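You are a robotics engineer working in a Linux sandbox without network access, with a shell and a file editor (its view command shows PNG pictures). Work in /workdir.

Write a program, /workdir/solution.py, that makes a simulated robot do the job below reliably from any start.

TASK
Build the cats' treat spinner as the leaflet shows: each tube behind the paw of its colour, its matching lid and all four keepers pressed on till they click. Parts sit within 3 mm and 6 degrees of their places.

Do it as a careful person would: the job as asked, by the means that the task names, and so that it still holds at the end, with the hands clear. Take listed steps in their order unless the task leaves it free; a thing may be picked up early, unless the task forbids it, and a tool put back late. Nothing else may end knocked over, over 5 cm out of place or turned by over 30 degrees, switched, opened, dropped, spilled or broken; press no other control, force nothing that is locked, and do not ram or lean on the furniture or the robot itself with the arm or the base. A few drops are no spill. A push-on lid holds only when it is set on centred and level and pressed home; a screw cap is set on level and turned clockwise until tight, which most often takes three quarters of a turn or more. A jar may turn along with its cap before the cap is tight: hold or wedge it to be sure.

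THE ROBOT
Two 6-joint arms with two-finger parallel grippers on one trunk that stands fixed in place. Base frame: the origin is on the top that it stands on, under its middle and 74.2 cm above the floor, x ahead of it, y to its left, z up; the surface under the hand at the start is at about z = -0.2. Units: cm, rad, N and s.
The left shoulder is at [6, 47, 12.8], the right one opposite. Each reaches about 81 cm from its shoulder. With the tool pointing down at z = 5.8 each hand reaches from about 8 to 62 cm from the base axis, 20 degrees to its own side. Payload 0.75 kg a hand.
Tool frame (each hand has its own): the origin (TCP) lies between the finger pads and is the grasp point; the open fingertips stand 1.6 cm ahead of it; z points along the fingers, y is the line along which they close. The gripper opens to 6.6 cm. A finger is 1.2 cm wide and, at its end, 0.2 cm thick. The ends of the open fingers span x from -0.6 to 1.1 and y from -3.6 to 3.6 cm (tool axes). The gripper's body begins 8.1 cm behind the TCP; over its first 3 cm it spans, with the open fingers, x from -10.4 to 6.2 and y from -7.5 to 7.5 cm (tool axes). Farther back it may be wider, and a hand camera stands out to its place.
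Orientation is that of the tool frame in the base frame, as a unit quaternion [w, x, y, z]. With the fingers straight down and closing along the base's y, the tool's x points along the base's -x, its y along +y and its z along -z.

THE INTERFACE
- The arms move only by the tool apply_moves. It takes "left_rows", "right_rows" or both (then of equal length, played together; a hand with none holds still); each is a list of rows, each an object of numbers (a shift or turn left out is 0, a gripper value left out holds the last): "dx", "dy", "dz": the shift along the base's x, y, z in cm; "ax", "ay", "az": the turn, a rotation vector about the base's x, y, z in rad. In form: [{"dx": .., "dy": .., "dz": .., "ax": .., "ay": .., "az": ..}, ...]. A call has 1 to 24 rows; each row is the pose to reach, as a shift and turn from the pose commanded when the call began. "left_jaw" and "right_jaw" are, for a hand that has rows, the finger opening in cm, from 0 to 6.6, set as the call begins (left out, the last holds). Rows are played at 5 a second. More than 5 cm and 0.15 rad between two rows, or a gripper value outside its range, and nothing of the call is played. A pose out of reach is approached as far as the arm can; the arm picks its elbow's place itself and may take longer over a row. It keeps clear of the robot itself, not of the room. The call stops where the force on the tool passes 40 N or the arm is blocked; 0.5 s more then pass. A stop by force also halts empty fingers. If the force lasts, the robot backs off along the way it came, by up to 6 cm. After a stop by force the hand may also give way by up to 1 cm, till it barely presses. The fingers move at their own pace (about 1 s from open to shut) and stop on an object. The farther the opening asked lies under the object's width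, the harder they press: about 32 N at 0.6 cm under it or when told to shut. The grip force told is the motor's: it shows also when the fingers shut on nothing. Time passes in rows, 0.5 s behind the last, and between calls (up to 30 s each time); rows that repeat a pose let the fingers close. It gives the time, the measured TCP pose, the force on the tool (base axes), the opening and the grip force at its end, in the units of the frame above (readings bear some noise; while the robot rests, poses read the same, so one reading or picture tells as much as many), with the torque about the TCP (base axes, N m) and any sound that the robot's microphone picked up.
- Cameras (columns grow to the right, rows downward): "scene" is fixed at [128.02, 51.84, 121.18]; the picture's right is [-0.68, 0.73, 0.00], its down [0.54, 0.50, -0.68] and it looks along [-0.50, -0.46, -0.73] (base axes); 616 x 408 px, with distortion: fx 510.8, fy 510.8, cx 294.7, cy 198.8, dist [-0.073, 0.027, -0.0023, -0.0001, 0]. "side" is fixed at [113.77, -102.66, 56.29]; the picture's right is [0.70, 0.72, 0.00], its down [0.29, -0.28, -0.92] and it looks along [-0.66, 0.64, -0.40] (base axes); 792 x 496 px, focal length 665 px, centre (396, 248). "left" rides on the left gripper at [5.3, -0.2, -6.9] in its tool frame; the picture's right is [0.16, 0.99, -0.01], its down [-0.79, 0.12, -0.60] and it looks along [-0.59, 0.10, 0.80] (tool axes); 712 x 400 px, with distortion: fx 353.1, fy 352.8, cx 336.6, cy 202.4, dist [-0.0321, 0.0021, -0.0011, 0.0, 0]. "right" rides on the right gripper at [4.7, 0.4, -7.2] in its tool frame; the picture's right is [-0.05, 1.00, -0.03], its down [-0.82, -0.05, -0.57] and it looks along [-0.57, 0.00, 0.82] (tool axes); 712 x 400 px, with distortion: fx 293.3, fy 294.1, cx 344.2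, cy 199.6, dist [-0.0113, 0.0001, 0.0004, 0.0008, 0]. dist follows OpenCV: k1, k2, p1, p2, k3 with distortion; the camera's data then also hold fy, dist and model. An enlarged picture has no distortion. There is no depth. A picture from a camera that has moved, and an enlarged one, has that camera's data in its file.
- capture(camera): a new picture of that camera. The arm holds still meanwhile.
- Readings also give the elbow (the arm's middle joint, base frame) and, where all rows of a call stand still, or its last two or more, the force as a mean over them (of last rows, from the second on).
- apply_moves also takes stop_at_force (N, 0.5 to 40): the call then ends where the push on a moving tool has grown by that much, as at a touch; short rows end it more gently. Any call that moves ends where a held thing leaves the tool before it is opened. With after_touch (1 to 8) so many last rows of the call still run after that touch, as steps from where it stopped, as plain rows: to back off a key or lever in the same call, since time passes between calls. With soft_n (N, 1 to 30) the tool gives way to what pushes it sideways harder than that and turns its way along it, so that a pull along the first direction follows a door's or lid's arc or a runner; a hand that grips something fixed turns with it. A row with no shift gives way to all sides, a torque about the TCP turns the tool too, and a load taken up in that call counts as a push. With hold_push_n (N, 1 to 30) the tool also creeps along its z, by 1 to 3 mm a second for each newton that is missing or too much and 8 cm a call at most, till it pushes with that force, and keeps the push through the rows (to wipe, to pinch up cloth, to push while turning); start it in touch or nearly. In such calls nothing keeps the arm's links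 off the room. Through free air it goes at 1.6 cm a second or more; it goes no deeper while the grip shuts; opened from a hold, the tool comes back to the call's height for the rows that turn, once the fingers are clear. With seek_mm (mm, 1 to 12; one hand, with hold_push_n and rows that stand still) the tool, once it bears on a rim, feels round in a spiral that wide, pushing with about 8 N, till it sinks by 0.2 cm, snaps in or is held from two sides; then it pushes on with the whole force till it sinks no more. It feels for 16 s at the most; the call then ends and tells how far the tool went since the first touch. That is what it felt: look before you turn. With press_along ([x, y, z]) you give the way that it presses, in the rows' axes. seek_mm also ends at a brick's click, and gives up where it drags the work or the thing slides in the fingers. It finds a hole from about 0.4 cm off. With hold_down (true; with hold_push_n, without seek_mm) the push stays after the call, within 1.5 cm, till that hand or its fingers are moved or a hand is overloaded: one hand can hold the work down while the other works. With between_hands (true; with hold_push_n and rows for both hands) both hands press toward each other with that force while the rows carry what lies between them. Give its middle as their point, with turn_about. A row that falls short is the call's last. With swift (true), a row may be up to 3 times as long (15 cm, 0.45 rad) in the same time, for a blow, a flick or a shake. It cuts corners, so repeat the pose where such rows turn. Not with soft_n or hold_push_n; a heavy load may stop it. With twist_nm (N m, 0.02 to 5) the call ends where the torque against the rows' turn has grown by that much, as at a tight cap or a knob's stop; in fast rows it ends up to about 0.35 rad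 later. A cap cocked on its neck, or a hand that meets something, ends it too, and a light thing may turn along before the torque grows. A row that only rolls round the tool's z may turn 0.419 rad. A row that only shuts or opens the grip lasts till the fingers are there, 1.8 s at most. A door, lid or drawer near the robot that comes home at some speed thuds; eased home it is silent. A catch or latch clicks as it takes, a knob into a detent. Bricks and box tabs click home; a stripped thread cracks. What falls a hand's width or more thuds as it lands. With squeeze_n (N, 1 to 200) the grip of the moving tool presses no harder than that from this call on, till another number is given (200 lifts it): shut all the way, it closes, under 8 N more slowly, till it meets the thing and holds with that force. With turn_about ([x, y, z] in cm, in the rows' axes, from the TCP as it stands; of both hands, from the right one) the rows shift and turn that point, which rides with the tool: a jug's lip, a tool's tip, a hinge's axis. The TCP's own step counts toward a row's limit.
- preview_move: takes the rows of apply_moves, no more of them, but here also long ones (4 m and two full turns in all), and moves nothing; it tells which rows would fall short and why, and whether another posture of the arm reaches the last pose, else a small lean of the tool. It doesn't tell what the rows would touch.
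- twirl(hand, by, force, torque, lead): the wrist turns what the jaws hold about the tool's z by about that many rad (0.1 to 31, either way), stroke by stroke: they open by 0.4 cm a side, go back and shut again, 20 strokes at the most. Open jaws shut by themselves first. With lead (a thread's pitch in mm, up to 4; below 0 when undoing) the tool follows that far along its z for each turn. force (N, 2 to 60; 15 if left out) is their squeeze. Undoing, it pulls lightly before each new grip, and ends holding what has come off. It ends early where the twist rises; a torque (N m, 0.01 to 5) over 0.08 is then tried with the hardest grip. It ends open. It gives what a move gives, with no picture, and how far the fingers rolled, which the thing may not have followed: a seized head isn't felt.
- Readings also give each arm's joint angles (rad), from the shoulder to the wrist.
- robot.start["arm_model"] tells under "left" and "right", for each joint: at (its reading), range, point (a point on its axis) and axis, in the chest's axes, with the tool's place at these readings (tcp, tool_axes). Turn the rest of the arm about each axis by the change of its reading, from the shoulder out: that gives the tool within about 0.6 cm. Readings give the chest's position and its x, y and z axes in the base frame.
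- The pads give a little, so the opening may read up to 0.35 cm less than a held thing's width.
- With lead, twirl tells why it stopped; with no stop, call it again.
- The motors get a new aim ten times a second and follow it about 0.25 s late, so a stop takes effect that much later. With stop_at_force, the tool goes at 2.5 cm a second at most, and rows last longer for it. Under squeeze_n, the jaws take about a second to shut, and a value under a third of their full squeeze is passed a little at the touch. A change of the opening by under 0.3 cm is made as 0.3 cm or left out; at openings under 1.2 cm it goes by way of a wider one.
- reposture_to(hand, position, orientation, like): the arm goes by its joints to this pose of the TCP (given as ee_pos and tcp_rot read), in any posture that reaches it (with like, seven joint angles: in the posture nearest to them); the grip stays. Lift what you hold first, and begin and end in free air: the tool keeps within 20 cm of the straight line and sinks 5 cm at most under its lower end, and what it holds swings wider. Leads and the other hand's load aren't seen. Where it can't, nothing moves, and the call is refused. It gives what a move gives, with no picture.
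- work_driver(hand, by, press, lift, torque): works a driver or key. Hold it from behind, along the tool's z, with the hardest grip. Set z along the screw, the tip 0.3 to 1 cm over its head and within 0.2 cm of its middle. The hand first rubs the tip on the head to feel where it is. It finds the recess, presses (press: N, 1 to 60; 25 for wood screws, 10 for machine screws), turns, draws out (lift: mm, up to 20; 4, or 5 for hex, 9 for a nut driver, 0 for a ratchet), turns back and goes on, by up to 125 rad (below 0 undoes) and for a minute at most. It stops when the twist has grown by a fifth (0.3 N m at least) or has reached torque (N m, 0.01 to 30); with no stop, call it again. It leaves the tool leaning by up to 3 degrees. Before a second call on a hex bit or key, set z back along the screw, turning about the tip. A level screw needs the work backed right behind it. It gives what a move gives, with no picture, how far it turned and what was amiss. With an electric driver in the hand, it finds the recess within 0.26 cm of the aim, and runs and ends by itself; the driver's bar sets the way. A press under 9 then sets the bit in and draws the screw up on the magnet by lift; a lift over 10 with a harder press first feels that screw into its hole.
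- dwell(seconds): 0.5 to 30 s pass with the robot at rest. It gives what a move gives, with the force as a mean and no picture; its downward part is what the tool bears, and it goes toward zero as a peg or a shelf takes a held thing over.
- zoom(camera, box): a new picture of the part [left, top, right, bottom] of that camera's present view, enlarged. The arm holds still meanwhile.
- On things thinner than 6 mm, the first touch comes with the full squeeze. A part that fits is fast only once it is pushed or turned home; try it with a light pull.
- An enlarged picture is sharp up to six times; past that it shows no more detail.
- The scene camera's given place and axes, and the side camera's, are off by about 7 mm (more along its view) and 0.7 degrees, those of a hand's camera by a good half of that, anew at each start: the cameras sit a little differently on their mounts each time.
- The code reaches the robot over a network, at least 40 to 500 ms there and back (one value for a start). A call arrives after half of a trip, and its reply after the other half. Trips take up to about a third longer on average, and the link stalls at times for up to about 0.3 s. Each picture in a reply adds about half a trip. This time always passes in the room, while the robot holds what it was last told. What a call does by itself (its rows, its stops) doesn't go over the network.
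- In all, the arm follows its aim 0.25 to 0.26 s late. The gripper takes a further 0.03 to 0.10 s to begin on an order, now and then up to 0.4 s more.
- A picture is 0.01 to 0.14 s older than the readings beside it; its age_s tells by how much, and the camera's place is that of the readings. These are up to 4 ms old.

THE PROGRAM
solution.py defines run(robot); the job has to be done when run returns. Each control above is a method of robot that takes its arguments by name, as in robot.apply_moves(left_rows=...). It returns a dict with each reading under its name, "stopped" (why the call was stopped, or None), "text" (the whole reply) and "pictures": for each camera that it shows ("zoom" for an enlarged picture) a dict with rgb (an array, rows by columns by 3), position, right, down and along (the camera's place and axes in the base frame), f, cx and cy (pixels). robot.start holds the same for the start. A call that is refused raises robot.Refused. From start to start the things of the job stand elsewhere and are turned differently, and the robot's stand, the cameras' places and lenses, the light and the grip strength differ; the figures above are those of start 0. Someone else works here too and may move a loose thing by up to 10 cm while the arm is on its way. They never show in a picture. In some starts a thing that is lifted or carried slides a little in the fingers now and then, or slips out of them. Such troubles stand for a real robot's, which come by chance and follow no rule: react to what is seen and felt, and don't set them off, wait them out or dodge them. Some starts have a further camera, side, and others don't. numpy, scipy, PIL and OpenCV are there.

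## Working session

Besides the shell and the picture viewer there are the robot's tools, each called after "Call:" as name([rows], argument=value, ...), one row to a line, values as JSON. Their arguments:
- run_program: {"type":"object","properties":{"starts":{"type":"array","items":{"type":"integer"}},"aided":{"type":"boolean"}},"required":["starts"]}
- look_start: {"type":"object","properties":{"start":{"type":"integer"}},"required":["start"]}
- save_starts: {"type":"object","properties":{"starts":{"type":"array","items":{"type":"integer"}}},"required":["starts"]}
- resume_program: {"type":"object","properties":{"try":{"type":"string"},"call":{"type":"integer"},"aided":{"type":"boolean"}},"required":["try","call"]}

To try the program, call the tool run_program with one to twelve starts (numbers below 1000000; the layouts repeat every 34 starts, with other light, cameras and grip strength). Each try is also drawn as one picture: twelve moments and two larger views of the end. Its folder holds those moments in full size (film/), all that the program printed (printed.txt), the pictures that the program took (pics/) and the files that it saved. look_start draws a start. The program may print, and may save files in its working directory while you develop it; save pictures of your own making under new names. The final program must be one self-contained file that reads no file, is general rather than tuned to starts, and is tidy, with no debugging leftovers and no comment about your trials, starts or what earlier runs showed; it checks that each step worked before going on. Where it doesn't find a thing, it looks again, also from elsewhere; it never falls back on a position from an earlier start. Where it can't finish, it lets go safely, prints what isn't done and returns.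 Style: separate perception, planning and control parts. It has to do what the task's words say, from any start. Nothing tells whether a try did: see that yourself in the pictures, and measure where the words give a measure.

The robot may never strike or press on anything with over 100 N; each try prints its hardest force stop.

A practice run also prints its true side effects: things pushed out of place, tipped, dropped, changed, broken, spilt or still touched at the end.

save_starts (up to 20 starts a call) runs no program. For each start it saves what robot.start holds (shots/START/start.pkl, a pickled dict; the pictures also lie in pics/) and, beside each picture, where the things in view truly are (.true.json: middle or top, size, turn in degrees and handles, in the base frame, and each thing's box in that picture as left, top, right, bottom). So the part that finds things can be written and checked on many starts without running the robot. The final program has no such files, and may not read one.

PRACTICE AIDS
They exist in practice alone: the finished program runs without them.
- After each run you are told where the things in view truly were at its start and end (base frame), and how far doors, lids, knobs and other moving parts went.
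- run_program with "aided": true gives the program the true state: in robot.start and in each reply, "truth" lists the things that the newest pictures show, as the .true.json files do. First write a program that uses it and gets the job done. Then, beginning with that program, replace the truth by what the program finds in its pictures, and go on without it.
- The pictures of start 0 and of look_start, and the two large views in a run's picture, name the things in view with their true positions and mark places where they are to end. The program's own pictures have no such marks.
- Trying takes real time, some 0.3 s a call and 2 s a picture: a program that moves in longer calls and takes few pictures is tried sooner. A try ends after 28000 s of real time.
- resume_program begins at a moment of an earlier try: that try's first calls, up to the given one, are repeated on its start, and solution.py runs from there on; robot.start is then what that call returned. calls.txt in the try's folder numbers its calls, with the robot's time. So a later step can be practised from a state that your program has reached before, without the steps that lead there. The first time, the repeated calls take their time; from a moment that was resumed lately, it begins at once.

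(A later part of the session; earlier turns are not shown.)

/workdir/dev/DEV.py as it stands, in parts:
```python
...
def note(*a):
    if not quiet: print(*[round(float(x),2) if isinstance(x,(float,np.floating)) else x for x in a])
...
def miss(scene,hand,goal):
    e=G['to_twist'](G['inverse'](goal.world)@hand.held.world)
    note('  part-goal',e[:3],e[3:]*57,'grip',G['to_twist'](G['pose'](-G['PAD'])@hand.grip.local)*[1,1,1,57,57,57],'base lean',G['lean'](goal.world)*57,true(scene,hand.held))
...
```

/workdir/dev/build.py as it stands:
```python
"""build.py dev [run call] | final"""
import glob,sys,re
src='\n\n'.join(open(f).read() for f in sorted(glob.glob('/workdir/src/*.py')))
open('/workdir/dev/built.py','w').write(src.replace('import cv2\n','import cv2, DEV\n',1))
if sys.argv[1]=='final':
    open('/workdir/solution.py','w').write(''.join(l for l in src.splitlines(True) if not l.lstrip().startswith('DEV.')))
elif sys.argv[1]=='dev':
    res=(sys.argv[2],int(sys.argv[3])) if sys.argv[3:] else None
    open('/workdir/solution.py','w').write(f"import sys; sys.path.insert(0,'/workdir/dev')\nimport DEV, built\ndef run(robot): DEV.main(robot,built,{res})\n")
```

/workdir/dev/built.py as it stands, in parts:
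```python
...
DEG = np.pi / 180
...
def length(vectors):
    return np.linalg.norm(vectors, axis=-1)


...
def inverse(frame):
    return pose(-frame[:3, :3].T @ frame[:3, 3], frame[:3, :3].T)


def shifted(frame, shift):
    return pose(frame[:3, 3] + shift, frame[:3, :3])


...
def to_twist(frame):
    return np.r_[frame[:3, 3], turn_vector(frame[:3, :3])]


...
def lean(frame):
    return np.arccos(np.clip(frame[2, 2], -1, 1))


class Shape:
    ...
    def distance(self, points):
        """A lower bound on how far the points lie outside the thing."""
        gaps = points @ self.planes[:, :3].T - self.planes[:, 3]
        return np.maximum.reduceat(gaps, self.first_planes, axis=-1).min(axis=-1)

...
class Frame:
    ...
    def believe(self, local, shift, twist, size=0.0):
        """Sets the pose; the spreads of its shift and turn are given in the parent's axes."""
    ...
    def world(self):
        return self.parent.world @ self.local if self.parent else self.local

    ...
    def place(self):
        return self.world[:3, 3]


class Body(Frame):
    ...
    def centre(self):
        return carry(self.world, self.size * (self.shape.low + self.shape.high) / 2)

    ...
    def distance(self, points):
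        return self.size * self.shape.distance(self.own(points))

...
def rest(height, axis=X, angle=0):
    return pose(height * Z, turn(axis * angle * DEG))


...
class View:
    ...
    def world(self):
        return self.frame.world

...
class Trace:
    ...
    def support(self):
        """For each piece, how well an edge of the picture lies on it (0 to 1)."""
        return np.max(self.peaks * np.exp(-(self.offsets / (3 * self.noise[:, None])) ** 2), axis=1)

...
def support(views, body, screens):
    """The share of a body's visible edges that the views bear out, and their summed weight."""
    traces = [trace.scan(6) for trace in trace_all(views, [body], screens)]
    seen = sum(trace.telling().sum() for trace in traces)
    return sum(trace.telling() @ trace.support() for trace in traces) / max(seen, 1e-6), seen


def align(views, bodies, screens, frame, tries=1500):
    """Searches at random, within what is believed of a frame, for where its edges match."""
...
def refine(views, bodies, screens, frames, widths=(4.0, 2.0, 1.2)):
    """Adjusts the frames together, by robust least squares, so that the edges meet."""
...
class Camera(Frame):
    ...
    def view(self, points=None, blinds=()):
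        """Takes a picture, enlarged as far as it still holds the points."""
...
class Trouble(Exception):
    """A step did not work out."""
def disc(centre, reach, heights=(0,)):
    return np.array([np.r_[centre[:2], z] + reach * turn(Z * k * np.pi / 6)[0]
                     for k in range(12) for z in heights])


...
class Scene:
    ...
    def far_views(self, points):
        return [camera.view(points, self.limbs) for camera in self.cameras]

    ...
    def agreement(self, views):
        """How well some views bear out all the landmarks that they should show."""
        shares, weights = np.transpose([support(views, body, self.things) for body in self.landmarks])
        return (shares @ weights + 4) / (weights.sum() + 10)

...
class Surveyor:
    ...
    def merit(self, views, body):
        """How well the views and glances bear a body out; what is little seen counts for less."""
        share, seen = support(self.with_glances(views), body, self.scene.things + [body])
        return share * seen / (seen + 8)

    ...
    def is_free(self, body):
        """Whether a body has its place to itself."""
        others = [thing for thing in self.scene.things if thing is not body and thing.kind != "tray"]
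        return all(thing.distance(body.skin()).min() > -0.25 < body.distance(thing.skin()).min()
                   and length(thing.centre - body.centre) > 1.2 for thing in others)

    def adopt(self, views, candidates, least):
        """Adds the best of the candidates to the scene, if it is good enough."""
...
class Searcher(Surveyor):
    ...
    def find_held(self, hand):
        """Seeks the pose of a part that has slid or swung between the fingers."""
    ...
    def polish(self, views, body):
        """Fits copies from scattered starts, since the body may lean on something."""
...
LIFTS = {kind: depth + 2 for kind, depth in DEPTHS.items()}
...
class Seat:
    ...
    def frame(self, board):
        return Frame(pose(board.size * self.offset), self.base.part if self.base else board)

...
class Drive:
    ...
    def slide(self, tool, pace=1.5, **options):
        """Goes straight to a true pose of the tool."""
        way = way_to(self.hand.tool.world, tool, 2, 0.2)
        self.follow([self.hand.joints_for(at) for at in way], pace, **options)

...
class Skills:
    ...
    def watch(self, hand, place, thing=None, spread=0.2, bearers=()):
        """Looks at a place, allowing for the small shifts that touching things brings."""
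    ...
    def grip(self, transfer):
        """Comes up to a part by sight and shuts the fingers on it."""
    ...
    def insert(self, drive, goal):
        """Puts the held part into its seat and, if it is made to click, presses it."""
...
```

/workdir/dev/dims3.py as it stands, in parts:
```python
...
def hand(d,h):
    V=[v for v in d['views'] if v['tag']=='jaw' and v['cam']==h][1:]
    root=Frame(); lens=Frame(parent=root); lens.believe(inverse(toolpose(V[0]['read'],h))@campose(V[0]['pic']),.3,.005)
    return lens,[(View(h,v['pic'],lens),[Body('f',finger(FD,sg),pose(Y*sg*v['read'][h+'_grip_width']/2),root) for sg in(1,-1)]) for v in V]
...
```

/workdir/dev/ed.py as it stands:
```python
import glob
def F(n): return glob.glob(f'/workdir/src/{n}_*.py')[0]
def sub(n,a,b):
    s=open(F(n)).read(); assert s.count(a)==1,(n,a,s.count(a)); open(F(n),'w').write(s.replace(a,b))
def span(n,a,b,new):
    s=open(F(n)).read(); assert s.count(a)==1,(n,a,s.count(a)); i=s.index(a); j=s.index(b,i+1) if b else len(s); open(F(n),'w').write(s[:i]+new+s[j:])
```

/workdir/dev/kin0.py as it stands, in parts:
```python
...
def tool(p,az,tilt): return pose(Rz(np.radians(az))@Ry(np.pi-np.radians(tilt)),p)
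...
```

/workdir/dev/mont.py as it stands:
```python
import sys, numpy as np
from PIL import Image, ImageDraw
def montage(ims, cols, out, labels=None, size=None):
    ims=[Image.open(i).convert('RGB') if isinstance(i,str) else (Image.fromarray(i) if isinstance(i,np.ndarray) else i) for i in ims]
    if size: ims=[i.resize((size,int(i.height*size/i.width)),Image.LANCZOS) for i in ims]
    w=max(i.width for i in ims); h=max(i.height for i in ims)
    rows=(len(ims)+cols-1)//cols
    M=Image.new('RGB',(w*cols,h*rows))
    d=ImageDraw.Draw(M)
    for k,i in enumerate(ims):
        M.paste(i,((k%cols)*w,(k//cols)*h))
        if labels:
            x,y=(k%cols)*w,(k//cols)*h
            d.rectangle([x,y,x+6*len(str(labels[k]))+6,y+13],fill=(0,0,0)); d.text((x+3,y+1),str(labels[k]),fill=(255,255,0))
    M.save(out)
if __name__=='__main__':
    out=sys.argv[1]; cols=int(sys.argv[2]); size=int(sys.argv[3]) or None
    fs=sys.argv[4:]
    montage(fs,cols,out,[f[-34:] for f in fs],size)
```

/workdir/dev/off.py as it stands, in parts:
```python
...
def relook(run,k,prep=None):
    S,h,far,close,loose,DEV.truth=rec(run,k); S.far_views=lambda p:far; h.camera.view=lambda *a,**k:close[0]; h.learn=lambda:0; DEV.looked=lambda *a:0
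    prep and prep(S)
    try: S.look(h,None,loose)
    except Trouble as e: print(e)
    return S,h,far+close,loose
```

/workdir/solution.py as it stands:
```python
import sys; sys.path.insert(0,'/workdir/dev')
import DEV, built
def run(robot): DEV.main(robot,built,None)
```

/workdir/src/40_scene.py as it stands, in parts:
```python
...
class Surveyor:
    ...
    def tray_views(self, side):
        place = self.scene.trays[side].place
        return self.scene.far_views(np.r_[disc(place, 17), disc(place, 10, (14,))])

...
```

View /workdir/view/a.jpg

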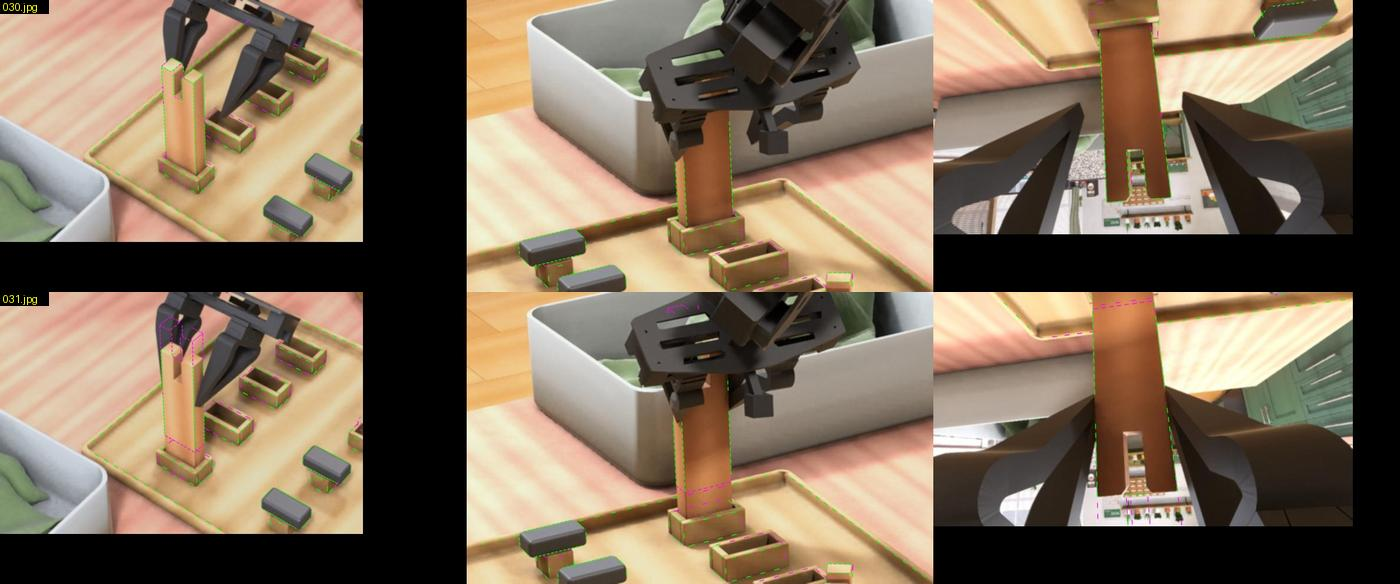

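```bash
cd /workdir/dev; grep -n "class Frame" -A52 ../src/10_geometry.py; ./seg 032_start3404 0 6 | cut -c1-170 | grep -v "^hue\|seated" | head -70
```

```text
186:class Frame:
187-    """A pose within a parent frame, with what is believed of it ahead of the next look.
188-
189-    The belief is a mean and a covariance over shift, turn (own axes) and relative size.
190-    """
191-
192-    def __init__(self, local=None, parent=None):
193-        self.parent, self.size = parent, 1.0
194-        self.believe(np.eye(4) if local is None else local, 0, 0)
195-
196-    def believe(self, local, shift, twist, size=0.0):
197-        """Sets the pose; the spreads of its shift and turn are given in the parent's axes."""
198-        self.local, self.mean, self.mean_size = local.copy(), local.copy(), self.size
199-        self.cov = np.zeros((7, 7))
200-        for first, spread in ((0, shift), (3, twist)):
201-            root = local[:3, :3].T * spread
202-            self.cov[first:first + 3, first:first + 3] = root @ root.T
203-        self.cov[6, 6] = size ** 2
204-        self.cov += 1e-12 * np.eye(7)
205-        self.fitted_cov = self.cov.copy()
206-
207-    def attach(self, parent, world):
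208-        self.parent = parent
209-        self.believe(inverse(parent.world) @ world, 0, 0)
210-
211-    def nudge(self, step):
212-        self.local = self.local @ from_twist(step)
213-        self.size *= np.exp(step[6])
214-
215-    def offset(self):
216-        return np.r_[to_twist(inverse(self.mean) @ self.local), np.log(self.size / self.mean_size)]
217-
218-    def lineage(self):
219-        return [self] + (self.parent.lineage() if self.parent else [])
220-
221-    @property
222-    def world(self):
223-        return self.parent.world @ self.local if self.parent else self.local
224-
225-    @property
226-    def place(self):
227-        return self.world[:3, 3]
228-
229-
230-class Body(Frame):
231-    """A frame with a shape.
232-
233-    Its margin is how much it is grown where it hides others. Its gauge, if it has one, is
234-    the body whose size it shares.
235-    """
236-
237-    def __init__(self, kind, shape, local=None, parent=None, size=1.0, margin=-0.04, gauge=None):
238-        self.gauge = gauge
```

```bash
cd /workdir/dev; grep -n "12 \* frame.cov" -B4 -A8 ../src/40_scene.py; grep -n "def is_free" -A6 ../src/40_scene.py; grep -n "def pick" -A11 ../src/70_skills.py; grep -v "^hue\|seated" ../runs/032_start3404/log.txt | head -42 | cut -c1-150
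```

```text
118-        shares = fit()
119-        if np.any(shares < 0.72):
120-            narrow = [(frame, frame.local, frame.fitted_cov) for frame in frames + held]
121-            for frame in [*loose, hand.grip, hand.tool]:
122:                frame.local, frame.cov = frame.mean, 12 * frame.cov
123-            wide = fit()
124-            if wide.sum() > shares.sum() + 0.1:
125-                DEV.note('  WIDE', shares, wide)
126-                shares = wide
127-            else:
128-                for frame, *kept in narrow:
129-                    frame.local, frame.fitted_cov = kept
130-        DEV.looked(self, hand, far + close, loose, shares[-1] / 1.4)
174:    def is_free(self, body):
175-        """Whether a body has its place to itself."""
176-        others = [thing for thing in self.scene.things if thing is not body and thing.kind != "tray"]
177-        return all(thing.distance(body.skin()).min() > -0.25 < body.distance(thing.skin()).min()
178-                   and length(thing.centre - body.centre) > 1.2 for thing in others)
179-
180-    def adopt(self, views, candidates, least):
160:    def pick(self, transfer):
161-        drive, part = self.grip(transfer), transfer.part
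162-        hand = drive.hand
163-        hand.grip.believe(pose(PAD), 0, 0)
164-        part.attach(hand.grip, hand.tool.world @ inverse(transfer.grasp))
165-        hand.held = part
166-        drive.slide(shifted(hand.tool.world, LIFTS[part.kind] * Z), 0.6)
167-        self.watch(hand, part.place)
168-        return drive
169-
170-    def bring(self, drive, goal, pace, tolerance=None):
171-        """Moves the held part straight to a pose; with a tolerance, through free air."""
camera left [0.94 0.95 0.96] [-0.21  0.17  0.8 ]
camera right [0.91 0.88 0.92] [ 0.01 -0.43 -0.02]
adopt tray [0.45 0.29 0.28] [ 53.05 -40.33  -0.28]
adopt upright [0.61 0.59 0.56] [ 47.89 -51.13   0.27]
adopt upright [0.59 0.56 0.55] [ 47.26 -44.44   0.27]
adopt upright [0.56 0.46 0.4 ] [ 46.34 -40.37   0.27]
adopt upright [0.46 0.36 0.34] [ 48.01 -41.23   0.27]
adopt keeper [0.7  0.7  0.69] [ 58.02 -29.73   1.98]
adopt keeper [0.7  0.69 0.62] [ 57.78 -38.88   2.01]
adopt keeper [0.69 0.62 0.24] [ 59.27 -43.16   2.04]
adopt keeper [0.62 0.24 0.21] [ 58.06 -48.63   2.02]
adopt tray [0.64 0.62 0.6 ] [53.02 21.99 -0.31]
adopt tube [0.7  0.14 0.13] [45.06 15.05  7.15]
adopt tube [0.67 0.65 0.26] [47.5  20.73  7.15]
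adopt tube [0.67 0.18] [46.45 29.52  7.15]
adopt lid [0.75 0.23 0.07] [59.21 34.09  0.27]
adopt lid [0.66 0.61 0.16] [60.16 19.91  0.27]
adopt lid [0.61 0.16 0.13] [57.84 12.81  0.27]
adopt leaflet [0.56 0.39 0.38] [28.51  0.31 -0.36]
adopt basket [0.41 0.27 0.24] [ 30.81 -70.6   -0.36]
  route 1 1 [4. 4.] 68.24
  route 1 1 [4. 4.] 24.43
  route 1 1 [4. 4.] 90.54
  route 1 1 [4. 4.] 54.92
  route 1 1 [4. 4.] 31.02
  route 1 1 [4. 4.] 75.73
WEED upright [ 48.16 -41.21   0.26] 0.2 33.4
WEED tube [46.74 29.64  7.16] 0.32 45.02
adopt upright [0.5  0.24 0.2 ] [ 48.18 -41.21   0.3 ]
adopt tube [0.65] [46.76 29.61  7.18]
  drawn 1 survey
glance left 0.59 [-0.46 -0.65 -0.18  1.33 -1.72 -2.11]
glance left 0.71 [-0.75 -0.41 -0.12  1.35 -1.69 -2.54]
glance right 0.64 [-0.05 -0.47 -0.18  3.93 -0.37 -1.03]
glance right 0.72 [-0.07 -0.62  0.11  3.63 -0.39 -2.54]
paws [-17655.59   2384.91    -24.25]
size 1.04 ['teal', 'orange', 'yellow'] lacking []
== ckpt 47 t=62 real 106
board stays 51.16
board plan 8.83 [-4.5  -9.   -8.95]
GRIP board wood right tilt 0.0 w 5.74 [7.31 0.   3.42] 8.83 True
  route 1 2 [4. 4.] 96.38
```

```bash
cd /workdir/dev; cat > /tmp/e4.py <<'E'
import sys; sys.path.insert(0,'/workdir/dev')
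from ed import sub,span
sub(40,'''                frame.local, frame.cov = frame.mean, 12 * frame.cov
''','''                frame.local, frame.cov = frame.mean, 12 * frame.cov
            sag = 1.5 * hand.grip.world[2, :3]
            hand.grip.cov[:3, :3] += np.outer(sag, sag)
''')
span(40,'    def is_free(self','    def adopt(self','''    def is_free(self, body):
        """Whether a body has its place to itself; it may stand in a holder or a socket."""
        scene, skin = self.scene, body.skin()
        others = [thing for thing in scene.things if thing is not body]
        hollow = ("tray", "board") if lean(body.world) < 10 * DEG else ("tray",)
        depths = [-body.distance(thing.skin()).min() for thing in others]
        depths += [max(-thing.distance(skin).min(), 1.5 - length(thing.centre - body.centre))
                   for thing in others if thing.kind not in hollow]
        return max(depths) < 0.27 and skin[:, 2].min() > scene.table.place[2] - 0.4

''')
sub(70,'''        drive.slide(shifted(hand.tool.world, LIFTS[part.kind] * Z), 0.6)
        self.watch(hand, part.place)
        return drive
''','''        clear = part.place[2] + LIFTS[part.kind]
        for _ in range(3):
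            drive.slide(shifted(hand.tool.world, (clear - part.place[2]) * Z), 0.6)
            self.watch(hand, part.place)
            if part.place[2] > clear - 0.8:
                return
        raise Trouble(f"the {part.kind} does not come up with the hand")
''')
E
python3 /tmp/e4.py; python3 build.py dev; ./x <<'E'
for k in (31,32):
    S,h,views,loose=relook('032_start3401',k); print(h.held.place,[support([v],h.held,S.things)[0].round(2) for v in views])
E
python3 mont.py ../view/a.jpg 1 1500 ../runs/032_start3404/look/001.jpg
```

```text
[ 51.55 -39.11   4.11] [np.float64(0.41), np.float64(0.57), np.float64(0.67)]
[37.89  5.87  5.54] [np.float64(0.41), np.float64(0.52), np.float64(0.58)]
```

View /workdir/view/a.jpg

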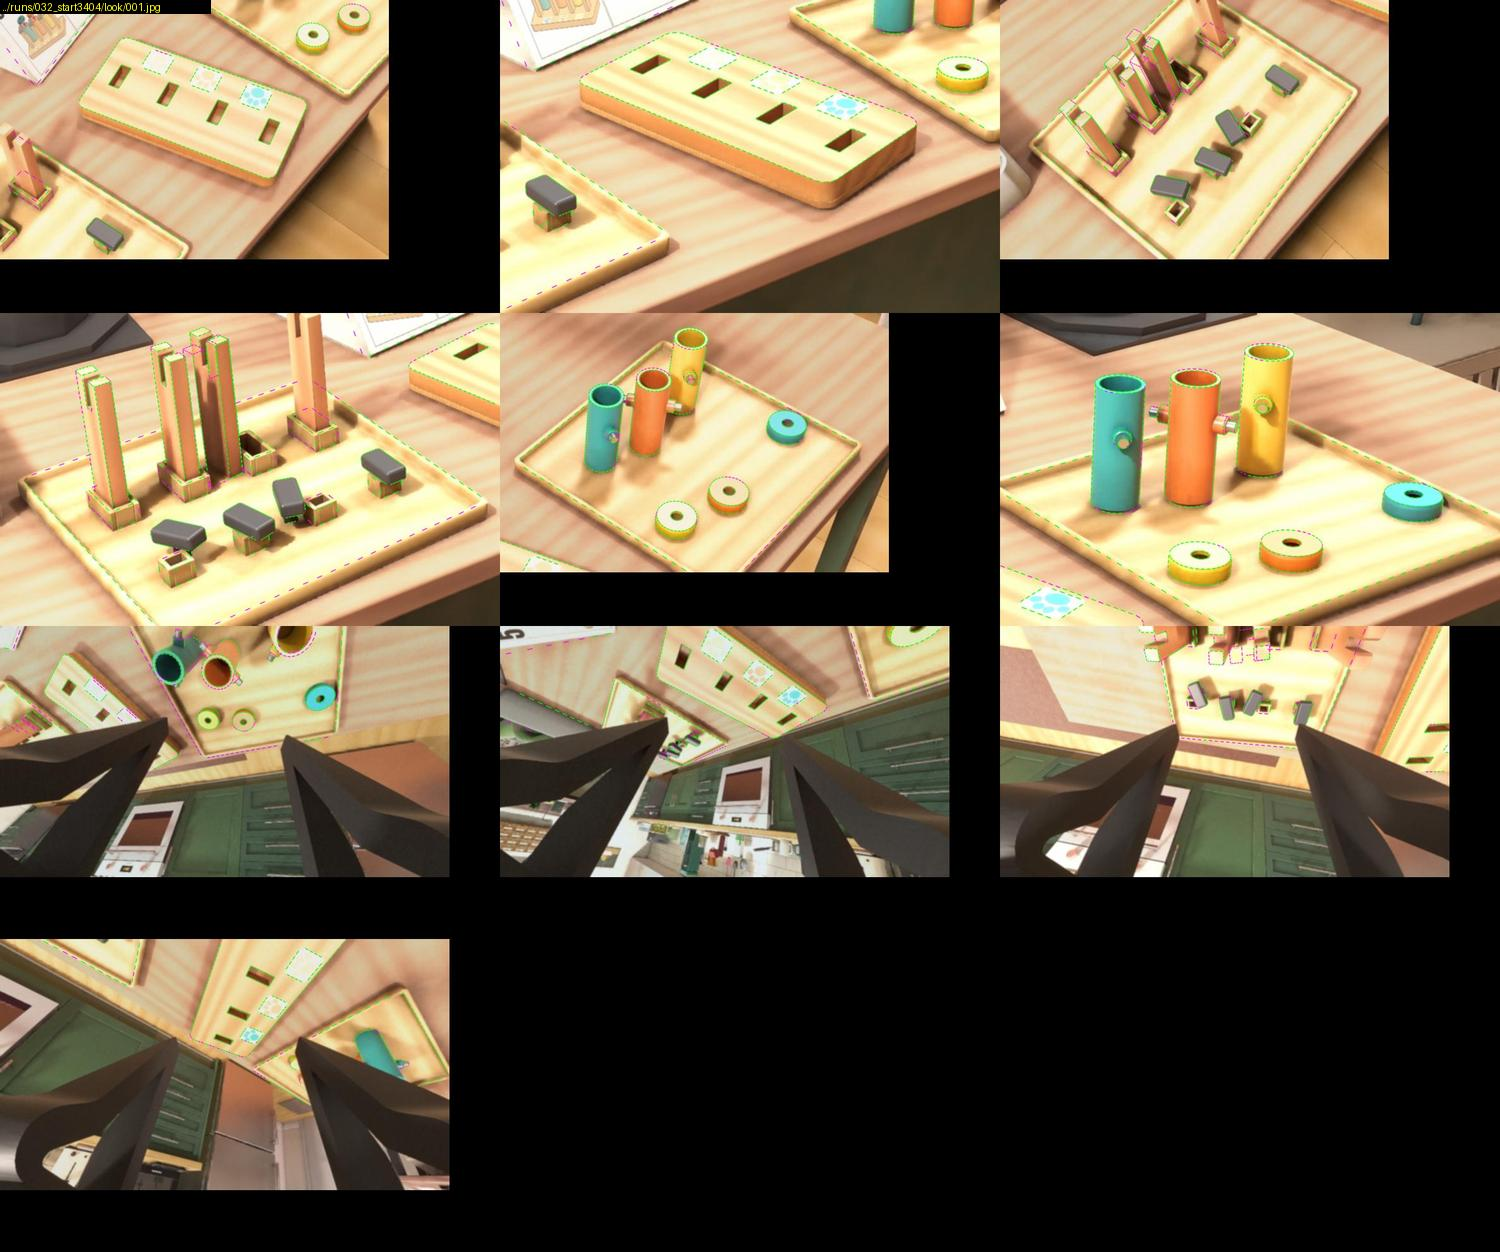

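```bash
cd /workdir/dev; sed -i 's/disc(place, 17), disc(place, 10, (14,))/disc(place, 17), disc(place, 14, (14.5,))/' ../src/40_scene.py; python3 build.py dev; sed -n '1,195p;239,300p' ../src/30_vision.py
```

```text
# ======================================================================================
# Perception: pictures, edges, searching and fitting
# ======================================================================================

def hue_saturation_value(rgb):
    """Bright light makes warm colours paler and yellower; the hue is corrected for that."""
    hsv = cv2.cvtColor(np.asarray(rgb, np.float32).reshape(1, -1, 3) / 255, cv2.COLOR_RGB2HSV)
    hue, saturation, value = np.moveaxis(hsv.reshape(np.shape(rgb)), -1, 0)
    return hue + 20 * (saturation - 1), saturation, value


def burnt_out(rgb):
    return ramp(rgb.min(axis=-1), 222, 242)


def tone_match(rgb, tone):
    """How well colours fit a tone, from 0 to 1."""
    hue, saturation, value = hue_saturation_value(rgb)
    glare = ramp(value, 0.88, 0.99)
    if tone == "any":
        return np.ones_like(hue)
    if tone == "dim":
        return ramp(value, 0.85, 0.6)
    if tone == "dark":
        return ramp(saturation * value, 0.22, 0.12) * ramp(value, 0.85, 0.65)
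    if tone == "pale":
        return ramp(saturation, 0.45, 0.25) * ramp(value, 0.15, 0.3)
    low, high, least = HUES[tone]
    high, least = high + 12 * glare, least - 0.15 * glare
    outside = np.abs(wrap(hue - (low + high) / 2, 360)) - (high - low) / 2
    return np.maximum(ramp(outside, 6, 0) * ramp(saturation, least - 0.15, least), burnt_out(rgb))


class View:
    """A picture without distortion, its camera's frame and the robot's bodies that block it."""

    def __init__(self, picture, frame, blinds):
        self.frame, self.blinds = frame, blinds
        self.focal = np.array([picture["f"], picture.get("fy", picture["f"])])
        self.middle = np.array([picture["cx"], picture["cy"]]) - 0.5
        self.rgb = cv2.GaussianBlur(picture["rgb"].astype(np.float32), (0, 0), 0.9)
        self.extent = np.array(self.rgb.shape[1::-1])
        light = np.log(self.rgb + 50)
        self.slopes = [cv2.Scharr(light, -1, 1 - k, k, scale=1 / 32) for k in (0, 1)]
        self.grain = float(np.median(length(self.slopes[0][::3, ::3])))
        self.maps = {}
        DEV.tag(self)

    @property
    def world(self):
        return self.frame.world

    def project(self, points):
        seen = carry(inverse(self.world), points)
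        depth = seen[..., 2]
        return self.middle + self.focal * seen[..., :2] / np.maximum(depth, 0.5)[..., None], depth

    def shows(self, points, border=3):
        pixels, depth = self.project(points)
        inside = np.all((pixels > border) & (pixels < self.extent - 1 - border), axis=-1)
        return inside & (depth > 2)

    def colours(self, points):
        return sample(self.rgb, self.project(points)[0][None])[0]

    def strength(self, across, along):
        """From the colour slopes across and along a line, how much of an edge it is (0 to 1)."""
        edge = np.maximum(length(across) - 1.5 * length(along), 0) ** 2
        return edge / (edge + (0.01 + 2 * self.grain) ** 2)

    def edge_map(self, direction, reach):
        """Where there is an edge with this normal, in twelfths of pi, within reach pixels."""
        if direction not in self.maps:
            c, s = np.float32([np.cos(direction * np.pi / 12), np.sin(direction * np.pi / 12)])
            dx, dy = self.slopes
            self.maps[direction] = self.strength(c * dx + s * dy, c * dy - s * dx)
        if (direction, reach) not in self.maps:
            disc = cv2.getStructuringElement(cv2.MORPH_ELLIPSE, (reach | 1, reach | 1))
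            spread = cv2.GaussianBlur(cv2.dilate(self.maps[direction], disc), (0, 0), 0.4 * reach)
            self.maps[direction, reach] = spread - 0.5 * cv2.blur(spread, (8 * reach + 9,) * 2)
        return self.maps[direction, reach]

    def tone_map(self, tone):
        if tone not in self.maps:
            self.maps[tone] = (0.1 + 0.9 * tone_match(self.rgb, tone)).astype(np.float32)
        return self.maps[tone]


def sample(image, pixels):
    return cv2.remap(image, pixels.astype(np.float32), None, cv2.INTER_LINEAR,
                     borderMode=cv2.BORDER_REPLICATE)


class Trace:
    """The pieces of a body's edges that a view should show, and what it shows near them."""

    def __init__(self, view, body, screens, clip=True):
        self.view, self.body = view, body
        camera, world, pieces = view.world, body.world, body.shape.pieces
        points = carry(world, body.size * pieces[:, :3])
        along, first, second = (pieces[:, k:k + 3] @ world[:3, :3].T for k in (3, 6, 9))
        radius, size = body.size * pieces[:, 12], body.size * pieces[:, 13]
        to_eye = camera[:3, 3] - points
        square = to_eye - along * dots(to_eye, along)[:, None]
        facing = np.array([dots(first, unit(square)), dots(second, unit(square))])
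        crease = facing.min(axis=0) > 0
        side = np.cross(along, unit(square))
        side *= np.where(dots(side, first + second) < 0, -1, 1)[:, None]
        near = np.minimum(radius / length(square), 0.9)[:, None]
        graze = side * np.sqrt(1 - near ** 2) + unit(square) * near
        points = points + radius[:, None] * np.where(crease[:, None], unit(first + second), graze)
        keep = np.where(crease, (radius < 0.12) & (facing.min(axis=0) > 0.12),
                        facing.max(axis=0) > 0.05) & (length(square) > 0.25 * length(to_eye))
        if clip:
            keep &= view.shows(points)
        for screen in [*screens, *view.blinds]:
            if keep.any():
                keep[keep] = ~screen.hides(points[keep], camera[:3, 3])
        self.index = np.flatnonzero(keep)
        self.points, self.crease, self.side = points[keep], crease[keep], side[keep]
        self.tones = pieces[keep, 15].astype(int)
        self.pixels, depth = view.project(self.points)
        run = view.project(self.points + 0.01 * along[keep])[0] - self.pixels
        out = view.project(self.points + 0.01 * self.side)[0] - self.pixels
        self.along = unit(run)
        self.normal = self.along[:, ::-1] * (1, -1)
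        self.normal *= np.where(dots(self.normal, out) < 0, -1, 1)[:, None]
        self.span = 100 * length(run) * size[keep]
        self.zoom = view.focal[0] / depth
        self.weight = pieces[keep, 14] * np.where(self.crease, 0.6, 1) * ramp(self.span, 0, 2)
        self.sheen = 0.15 * radius[keep] * self.zoom
        self.noise = np.hypot(0.5, self.zoom * (0.015 + 0.5 * self.crease * radius[keep]))
        slope = np.c_[self.normal * view.focal, -dots(self.normal, self.pixels - view.middle)]
        self.slope = slope @ camera[:3, :3].T / depth[:, None]

    def __len__(self):
        return len(self.points)

    def jacobian(self, frame):
        """How the pieces move across their edges, in pixels, as the frame is nudged."""
        sign = (frame in self.body.lineage()) - (frame in self.view.frame.lineage())
        sized = frame is (self.body.gauge or self.body)
        if not sign and not sized:
            return np.zeros((len(self), 7))
        axes = frame.world[:3, :3]
        return np.c_[sign * self.slope @ axes,
                     sign * np.cross(self.points - frame.place, self.slope) @ axes,
                     sized * dots(self.points - self.body.place, self.slope)]

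    def scan(self, reach):
        """Finds the edges across each piece: their strengths and offsets, pixel by pixel."""
        view, steps = self.view, np.arange(-reach - 3, reach + 4)
        lines = self.pixels[:, None] + steps[:, None] * self.normal[:, None]
        stride = (np.clip(self.span, 3, 16)[:, None] * self.along)[:, None]
        taps = [lines + share * stride for share in (-0.4, -0.2, 0, 0.2, 0.4)]
        dx, dy = (np.mean([sample(slope, tap) for tap in taps], axis=0) for slope in view.slopes)
        nx, ny = self.normal.T[:, :, None, None]
        height = length(nx * dx + ny * dy)
        before, here, after = height[:, 2:-4], height[:, 3:-3], height[:, 4:-2]
        peak = (here > before) & (here >= after)
        vertex = 0.5 * (before - after) / np.minimum(before + after - 2 * here, -1e-9)
        self.offsets = steps[3:-3] + np.where(peak, vertex, 0)
        strongest = cv2.dilate(height, np.ones((1, 7)))[:, 3:-3]
        strength = view.strength(nx * dx + ny * dy, nx * dy - ny * dx)[:, 3:-3]
        self.peaks = peak * strength * ramp(here / (strongest + 1e-9), 0.15, 0.6)
        colours = sample(view.rgb, lines - (self.sheen[:, None] * self.normal)[:, None])
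        for tone in np.unique(self.tones):
            rows = self.tones == tone
            match = tone_match(colours[rows], TONES[tone])
            self.peaks[rows] *= 0.1 + 0.9 * match[:, :-6]
        self.reach = reach
        return self

    def support(self):
        """For each piece, how well an edge of the picture lies on it (0 to 1)."""
        return np.max(self.peaks * np.exp(-(self.offsets / (3 * self.noise[:, None])) ** 2), axis=1)

    def telling(self):
        """The pieces' weights, but for those where the picture is burnt out on both sides."""
        flanks = sample(self.view.rgb, self.pixels + np.multiply.outer((-3, 3), self.normal))
        return self.weight * (1 - 0.9 * burnt_out(flanks).min(axis=0))


def trace_all(views, bodies, screens):
    traces = (Trace(view, body, screens) for view in views for body in bodies)
    return [trace for trace in traces if len(trace)]


def support(views, body, screens):
    """The share of a body's visible edges that the views bear out, and their summed weight."""
    traces = [trace.scan(6) for trace in trace_all(views, [body], screens)]
    seen = sum(trace.telling().sum() for trace in traces)
    return sum(trace.telling() @ trace.support() for trace in traces) / max(seen, 1e-6), seen


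            break
        jacobian = np.vstack([np.hstack([t.jacobian(frame) for frame in frames]) for t in traces])
        peaks, offsets, noise, weight = (
            np.concatenate([getattr(trace, name) for trace in traces])
            for name in ("peaks", "offsets", "noise", "weight"))
        start = np.concatenate([frame.offset() for frame in frames])
        step, rows = np.zeros(len(start)), np.arange(len(peaks))
        for narrowing in (1.3, 1.0, 0.8, 0.7):
            miss = (offsets - (jacobian @ step)[:, None]) / (width * narrowing * noise[:, None])
            pull = peaks / (1 + 0.5 * miss ** 2) ** 2
            best = pull.argmax(axis=1)
            weighted = jacobian.T * (0.3 * weight * pull[rows, best] / noise ** 2)
            stiffness = prior + weighted @ jacobian
            step = np.linalg.solve(stiffness, weighted @ offsets[rows, best] - prior @ start)
        for frame, part in zip(frames, step.reshape(-1, 7)):
            frame.nudge(part)
    cov = np.linalg.inv(stiffness)
    for k, frame in enumerate(frames):
        frame.fitted_cov = cov[7 * k:7 * k + 7, 7 * k:7 * k + 7]


def sweep(views, body, poses, reach, step, count):
    """Slides a body in each of the poses over a level square; gives the best (score, pose)."""
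    cells = 2 * int(reach / step) + 1
    level = body.parent.world[:3, :3]
    across = step * level[:, :2]
    corner = -(cells // 2) * across.sum(axis=1)
    flags = cv2.INTER_NEAREST | cv2.WARP_INVERSE_MAP
    scores = np.zeros((len(poses), cells, cells), np.float32)
    for score, local in zip(scores, poses):
        body.local, total = local, 1e-6
        for view in views:
            trace, camera = Trace(view, body, [body], clip=False), view.world
            lens = np.c_[np.r_[np.diag(view.focal), [[0, 0]]], np.r_[view.middle, 1]]
            lens = lens @ camera[:3, :3].T
            slack = max(2, round(1.2 * step * view.focal[0] / view.project(body.place)[1]))
            directions = np.round(heading(trace.normal.T) * 12 / np.pi).astype(int) % 12
            for k in range(0, len(trace), 1 + len(trace) // 70):
                on_edge = trace.points[k] + corner - camera[:3, 3]
                within = on_edge - trace.side[k] * (1.5 + 0.6 * slack) / trace.zoom[k]
                edge, tone = (
                    cv2.warpPerspective(image, lens @ np.c_[across, point], (cells, cells),
                                        flags=flags)
                    for image, point in ((view.edge_map(directions[k], slack), on_edge),
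                                         (view.tone_map(TONES[trace.tones[k]]), within)))
                score += trace.weight[k] * edge * tone
                total += trace.weight[k]
        score /= total
    best = scores.max(axis=0)
    rows, columns = np.nonzero(best >= cv2.dilate(best, np.ones((5, 5))))
    found = []
    for k in np.argsort(-best[rows, columns])[:count]:
        row, column = rows[k], columns[k]
        shift = step * np.array([column - cells // 2, row - cells // 2, 0])
        found.append((best[row, column], shifted(poses[scores[:, row, column].argmax()], shift)))
    return found
```

```bash
cd /workdir/dev; cat > /tmp/e5.py <<'E'
import sys; sys.path.insert(0,'/workdir/dev')
from ed import sub,span
sub(40,'''            sag = 1.5 * hand.grip.world[2, :3]
            hand.grip.cov[:3, :3] += np.outer(sag, sag)
''','')
sub(40,'''            for frame in [*loose, hand.grip, hand.tool]:
''','''            for body in held:
                self.best_fit(far + close, body, hand.grip, hand.sagged(np.arange(0, 4, 0.6)))
            for frame in [*loose, hand.grip, hand.tool]:
''')
span(40,'    def respin(self','    def agreement(self','''    def best_fit(self, views, body, frame, starts):
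        """Fits a frame from many starts and keeps the best; the first has a slight lead."""
        trials = []
        for start in starts:
            frame.local = frame.mean = start
            align(views, [body], self.things, frame, 200)
            refine(views, [body], self.things, [frame], (2.0,))
            trials.append((support(views, body, self.things)[0] + 0.03 * (not trials), frame.local))
        frame.local = frame.mean = max(trials, key=lambda trial: trial[0])[1]

    def respin(self, views, tube):
        """Only its small pins show how a tube is turned, so every turn is tried."""
        belief, tube.cov = tube.cov, np.diag(np.r_[0, 0, 0, 0, 0, 0.03, 0] + 1e-12)
        self.best_fit(views, tube, tube,
                      [tube.local @ rest(0, Z, angle) for angle in (0, 30, -30, 60, -60, 90)])
        tube.cov = belief

''')
E
python3 /tmp/e5.py; sed -n '98,175p' ../src/35_robot_model.py
```

```text
class Hand:
    """What is known of one arm: its readings, its true pose and what it holds."""

    def __init__(self, robot, side):
        self.side, self.errors, self.tool, self.held = side, PoseErrors(side), Frame(), None
        self.grip = Frame(pose(PAD), self.tool)
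        self.fingers = [Body("finger", finger_shape(sign), parent=self.tool, margin=0.1)
                        for sign in (1, -1)]
        self.links = {k: Body("link", shape) for k, shape in LINK_SHAPES.items()}
        self.read(robot.start)
        self.camera = Camera(robot, side, self.tool)
        self.camera.believe(inverse(self.reading) @ self.camera.local, 0.4, 0.006)
        self.palm = Body("palm", palm_shape(self.camera.local), parent=self.tool)

    @property
    def bodies(self):
        return [*self.fingers, self.palm, *self.links.values()]

    def read(self, reply):
        place, rotation, self.width = (
            reply[f"{self.side}_{name}"] for name in ("ee_pos", "tcp_rot", "grip_width"))
        self.reading = pose(place, Rotation.from_quat(np.roll(rotation, -1)).as_matrix())
        self.joints = solve_joints(self.side, self.reading)
        for finger, sign in zip(self.fingers, (1, -1)):
            finger.local = pose(sign * self.width / 2 * Y)
        frames = link_poses(self.side, self.joints)
        for k, link in self.links.items():
            link.local = frames[k]
        self.predict()

    def predict(self):
        error, cov = self.errors.expect(self.joints)
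        self.tool.believe(moved(self.reading, error), 0, 0)
        axes = np.kron(np.eye(2), self.tool.local[:3, :3])
        self.tool.cov[:6, :6] = axes.T @ cov @ axes

    def learn(self):
        """Takes the tool's pose, as just fitted to the pictures, into the model of errors."""
        axes = np.kron(np.eye(2), self.tool.local[:3, :3])
        self.errors.learn(self.joints, difference(self.reading, self.tool.local),
                          2 * axes @ self.tool.fitted_cov[:6, :6] @ axes.T)

    def frozen(self):
        """A copy that stays as the hand is now, so that its pose can be fitted later."""
        twin = copy.copy(self)
        twin.tool, twin.camera, *twin.fingers = map(copy.copy, [self.tool, self.camera, *self.fingers])
        for frame in [twin.camera, *twin.fingers]:
            frame.parent = twin.tool
        return twin

    def joints_for(self, tool):
        """The joint readings at which the tool truly has this pose."""
        joints = self.errors.postures(tool)
        for _ in range(2):
            joints = nearest_joints(self.side, moved(tool, -self.errors.expect(joints)[0]))
        return joints

    def finger_view(self):
        """A picture by the hand's camera, with the fingers as they are now."""
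        return self.camera.view(), [copy.copy(finger) for finger in self.fingers]

    def fit_camera(self, fingers):
        """Finds how the camera sits on its bracket, given the fingers in each of some views."""
        camera, trials, views = self.camera, [], list(fingers)
        for view in views:
            camera.local = camera.mean
            align([view], fingers[view], [], camera, 6000)
            refine([view], fingers[view], [], [camera], (6.0, 3.0, 1.5))
            shares = [support([each], finger, [])[0] for each in views for finger in fingers[each]]
            trials.append((np.mean(shares), camera.local))
        share, camera.local = max(trials, key=lambda trial: trial[0])
        DEV.note('camera', self.side, np.array([t[0] for t in trials]), camera.offset()[:3])
        if share > 0.6:
            for view in views:
                refine([view], fingers[view], [], [camera], (3.0, 1.5))
                camera.mean, camera.cov = camera.local, camera.fitted_cov
            self.palm.shape = palm_shape(camera.local)
        return share > 0.6
```

```bash
cd /workdir/dev; cat > /tmp/e6.py <<'E'
import sys; sys.path.insert(0,'/workdir/dev')
from ed import sub,span
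sub(35,'''    def joints_for(self''','''    def sagged(self, depths):
        """The grip's poses if the held part has slid down by these depths."""
        return [shifted(self.grip.local, -depth * self.tool.world[2, :3]) for depth in depths]

    def joints_for(self''')
sub(40,'''frame, 200)
            refine(views, [body], self.things, [frame], (2.0,))''','''frame, 320)
            refine(views, [body], self.things, [frame], (2.5,))''')
span(40,'    def find_held(self','    def polish(self','''    def find_held(self, hand):
        """Seeks the pose of a part that has slid or swung between the fingers."""
        scene, part, start = self.scene, hand.held, hand.grip.local
        views = [*scene.far_views(disc(part.centre, 9, part.centre[2] + np.array([-8, 8]))),
                 hand.camera.view(blinds=scene.limbs)]
        swings = [rest(0, Y, angle) for angle in sorted(range(-80, 81, 16), key=abs)]
        hand.grip.believe(start, (0.6, 0.1, 0.6), 0.12)
        scene.best_fit(views, part, hand.grip,
                       [grip @ swing for grip in hand.sagged((0, 1.5, 3)) for swing in swings])
        DEV.note('held', self.merit(views, part), to_twist(inverse(start) @ hand.grip.local))
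        if self.merit(views, part) < 0.4:
            hand.grip.local = start

''')
E
python3 /tmp/e6.py; python3 build.py dev; ./x <<'E'
for k in (31,32):
    t=time.time(); S,h,views,loose=relook('032_start3401',k); print(h.held.place,[support([v],h.held,S.things)[0].round(2) for v in views],time.time()-t)
E
./seg 032_start3406 48 53 | cut -c1-200 | grep -v seated | head; ./seg 032_start3402 103 107 | cut -c1-170;  ./seg 032_start3402 115 117 | cut -c1-170
```

```text
  WIDE [0.52 0.64] [0.85 0.76]
[ 51.55 -39.14   1.16] [np.float64(0.8), np.float64(0.85), np.float64(0.91)] 0.8763949871063232
  WIDE [0.76 0.51 1.07] [0.81 0.81 1.07]
[37.89  5.84  2.69] [np.float64(0.75), np.float64(0.86), np.float64(0.8)] 1.2280750274658203
 look 48 own .68 board [.82 .81 .7] tube [.83 .64 .78]
 RELEASED [.24 .04 11.43] 1.24  tilt 0 foot,top [4.7 14.73]
GRIP tube yellow left tilt 33.0 w 3.59 [-.38 -.22 2.87] .72 True
 look 49 own .57 tray [.56 .85 .13] tube [.69 .76 .57]
 look 50 own .66 tray [.52 .84 .14] tube [.68 .75 .62]
 width 3.52 3.59 open 5.79
 look 51 own .74 tray [.54 .71 .24] tube [.09 .08 .08]
Trouble: the tube is not seen where it should be.
 > 350 460.5 apply_moves {'left_rows': 16} [35.93 38.33 13.73] F [-1.2, .0, .4] w .0 stopped in row 1 (left hand): the held thing left the tool; the c
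astray [.58 .46 .21]
 look 103 own .72 board [.71 .86 .85] tube [.73 .75 .78] lid [.47 .65 .65]
 part-goal [-.15 -.02 2.81] [-.21 .12 .02] base lean .28  tilt 1 foot,top [16.65 18.07]
 look 104 own .66 board [.7 .86 .82] tube [.69 .66 .74] lid [.46 .7 .67]
 part-goal [.04 .03 1.61] [-1.47 -.31 -.45] base lean .13  tilt 1 foot,top [15.43 16.85]
 step [. .03 .14]
 step [-.03 .01 .16]
 step [-.14 .02 .15]
 step [-.04 .03 .23]
 sink [-. -.02 .46] [-8.8, -6.0, 4.9]
 WIDE [.72 .4 .65 .51] [.75 .52 .68 .66]
 look 105 own .47 board [.64 .81 .83] tube [.63 .25 .45] moved .32 lid [.52 .78 .68]
 part-goal [-.28 -.22 .59] [4.23 -9.61 1.65] base lean 9.63  tilt 2 foot,top [14.31 15.73]
 BLOCKED [-.28 -.22 .59]
 WIDE [.72 .61 .66 .75] [.72 .67 .66 .88]
 look 106 own .63 board [.6 .79 .85] tube [.67 .72 .39] moved .10 lid [.56 .69 .68]
 part-goal [-.48 -.21 1.43] [2.22 -3.95 -.91] base lean 4.24  tilt 1 foot,top [15.33 16.75]
 look 115 own .65 board [.69 .78 .44] tube [.72 .75 .71] moved .13 lid [.74 .64 .68]
 part-goal [.06 .03 1.64] [-.14 .95 .24] base lean .24  tilt 0 foot,top [15.53 16.85]
 step [-.11 -.08 -.22]
 step [-. -.18 -.17]
 step [-.03 .23 -.11]
 step [.03 .37 .11]
 sink [.46 .01 .34] [.1, .6, 7.2]
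 WIDE [.49 .29 .68 .67] [.5 .77 .69 .7]
 look 116 own .50 board [.38 .65 .42] moved .16 tube [.83 .73 .52] moved .39 lid [.53 .78 .69]
 part-goal [-.02 .06 .2] [8.7 -10.82 .31] base lean 13.41  tilt 2 foot,top [14.21 15.63]
 BLOCKED [-.02 .06 .2]
```

```bash
cd /workdir/dev; python3 - <<'E'
import sys; sys.path.insert(0,'/workdir/dev')
from ed import sub,span
sub(70,'''            if length(miss[:2, 3]) > 0.45 or lean(miss) > 8 * DEG or miss[2, 3] > depth - 0.42:
                break
''','''            askew = lean(hand.held.world) > 8 * DEG or lean(goal.world) > 20 * DEG
            if askew or length(miss[:2, 3]) > 0.45 or miss[2, 3] > depth - 0.42:
                break
''')
E
./seg 032_start3411 40 48 | grep -v "^ look" | cut -c1-130;  ./seg 032_start3411 56 59 | grep -v "^ look"| cut -c1-130; ./seg 032_start3406 23 24 | grep -v "^ look"| cut -c1-130; echo; for s in "3404 125 126" "3406 71 72" "3408 108 109" "3410 89 90"; do ./seg 032_start$s | grep -v "^ look"| cut -c1-130; done
```

```text
 part-goal [.29 .09 3.66] [.17 .16 -.53] base lean .0  tilt 0 foot,top [4.45 17.51]
 part-goal [.03 -.01 2.28] [.07 .16 -.17] base lean .0  tilt 0 foot,top [3.16 16.12]
 step [-.25 .05 .37]
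 step [-.11 -.66 .47]
 step [-.38 -.16 .9]
 part-goal [-.06 -.07 1.71] [.51 -4.31 1.04] base lean .0  tilt 5 foot,top [2.47 15.63]
 BLOCKED [-.06 -.07 1.71]
 part-goal [-.08 .02 2.51] [.26 .1 .11] base lean .0  tilt 0 foot,top [3.36 16.42]
 step [-.24 .14 .37]
 step [.03 .8 .47]
 step [-.38 .43 1.03]
 part-goal [-.16 .4 1.78] [.41 -2.54 .6] base lean .0  tilt 3 foot,top [2.57 15.73]
 BLOCKED [-.16 .4 1.78]
 part-goal [-.11 .11 2.44] [.26 .04 -.14] base lean .0  tilt 0 foot,top [3.26 16.32]
 step [-.24 .02 .39]
 step [.06 .69 .49]
 step [-.39 .33 1.02]
 part-goal [-.18 .28 1.78] [.12 -1.97 .32] base lean .0  tilt 2 foot,top [2.57 15.73]
 BLOCKED [-.18 .28 1.78]
 part-goal [-.16 -.08 2.6] [-.18 .29 -.61] base lean .0  tilt 0 foot,top [3.46 16.52]
 step [-.24 -.02 .39]
 step [-.16 -.52 .5]
 step [-.39 -.05 .61]
 sink [-.4 -.08 1.06] [1.3, -1.8, 1.9]
 part-goal [.08 .03 2.19] [-.02 -.15 -.03] base lean .0  tilt 0 foot,top [3.07 16.02]
 step [-.05 -.22 .4]
 step [-.43 -.15 .48]
 step [-.13 -.42 .99]
 part-goal [-.19 -.08 1.78] [.56 .71 -.42] base lean .0  tilt 1 foot,top [2.57 15.63]
 BLOCKED [-.19 -.08 1.78]
 part-goal [-.14 .05 2.36] [.1 .27 -.35] base lean .0  tilt 0 foot,top [3.16 16.22]
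 step [-.1 -.22 .4]
 step [.28 -.24 .24]
 step [-.04 .03 -.01]
 sink [-.09 .06 .01] [.2, -.7, 2.1]
 sink [-.06 .01 -.03] [1.5, 2.6, 1.9]
 part-goal [.05 . 2.19] [.02 .15 -.38] base lean .0  tilt 0 foot,top [3.07 16.06]
 step [-.12 -.09 .34]
 step [.05 -.25 .46]
 step [-.26 .02 .83]

 part-goal [.08 .03 2.32] [-.47 -.26 .58] base lean .37  tilt 1 foot,top [14.41 17.36]
 step [-.16 -.11 .39]
 part-goal [.16 -.04 2.23] [-.13 -1.07 .02] base lean .36  tilt 0 foot,top [14.42 17.28]
 step [-.06 .13 .65]
 part-goal [-.02 -.03 2.29] [.14 -.34 -.26] base lean .16  tilt 1 foot,top [14.31 17.27]
 step [.06 .04 .36]
 part-goal [-.05 .01 3.02] [-.13 .47 -.1] base lean .0  tilt 0 foot,top [7.99 18.04]
 step [-.11 -.02 -.12]
 step [.09 -.14 .01]
 step [-.26 -.06 .7]
```

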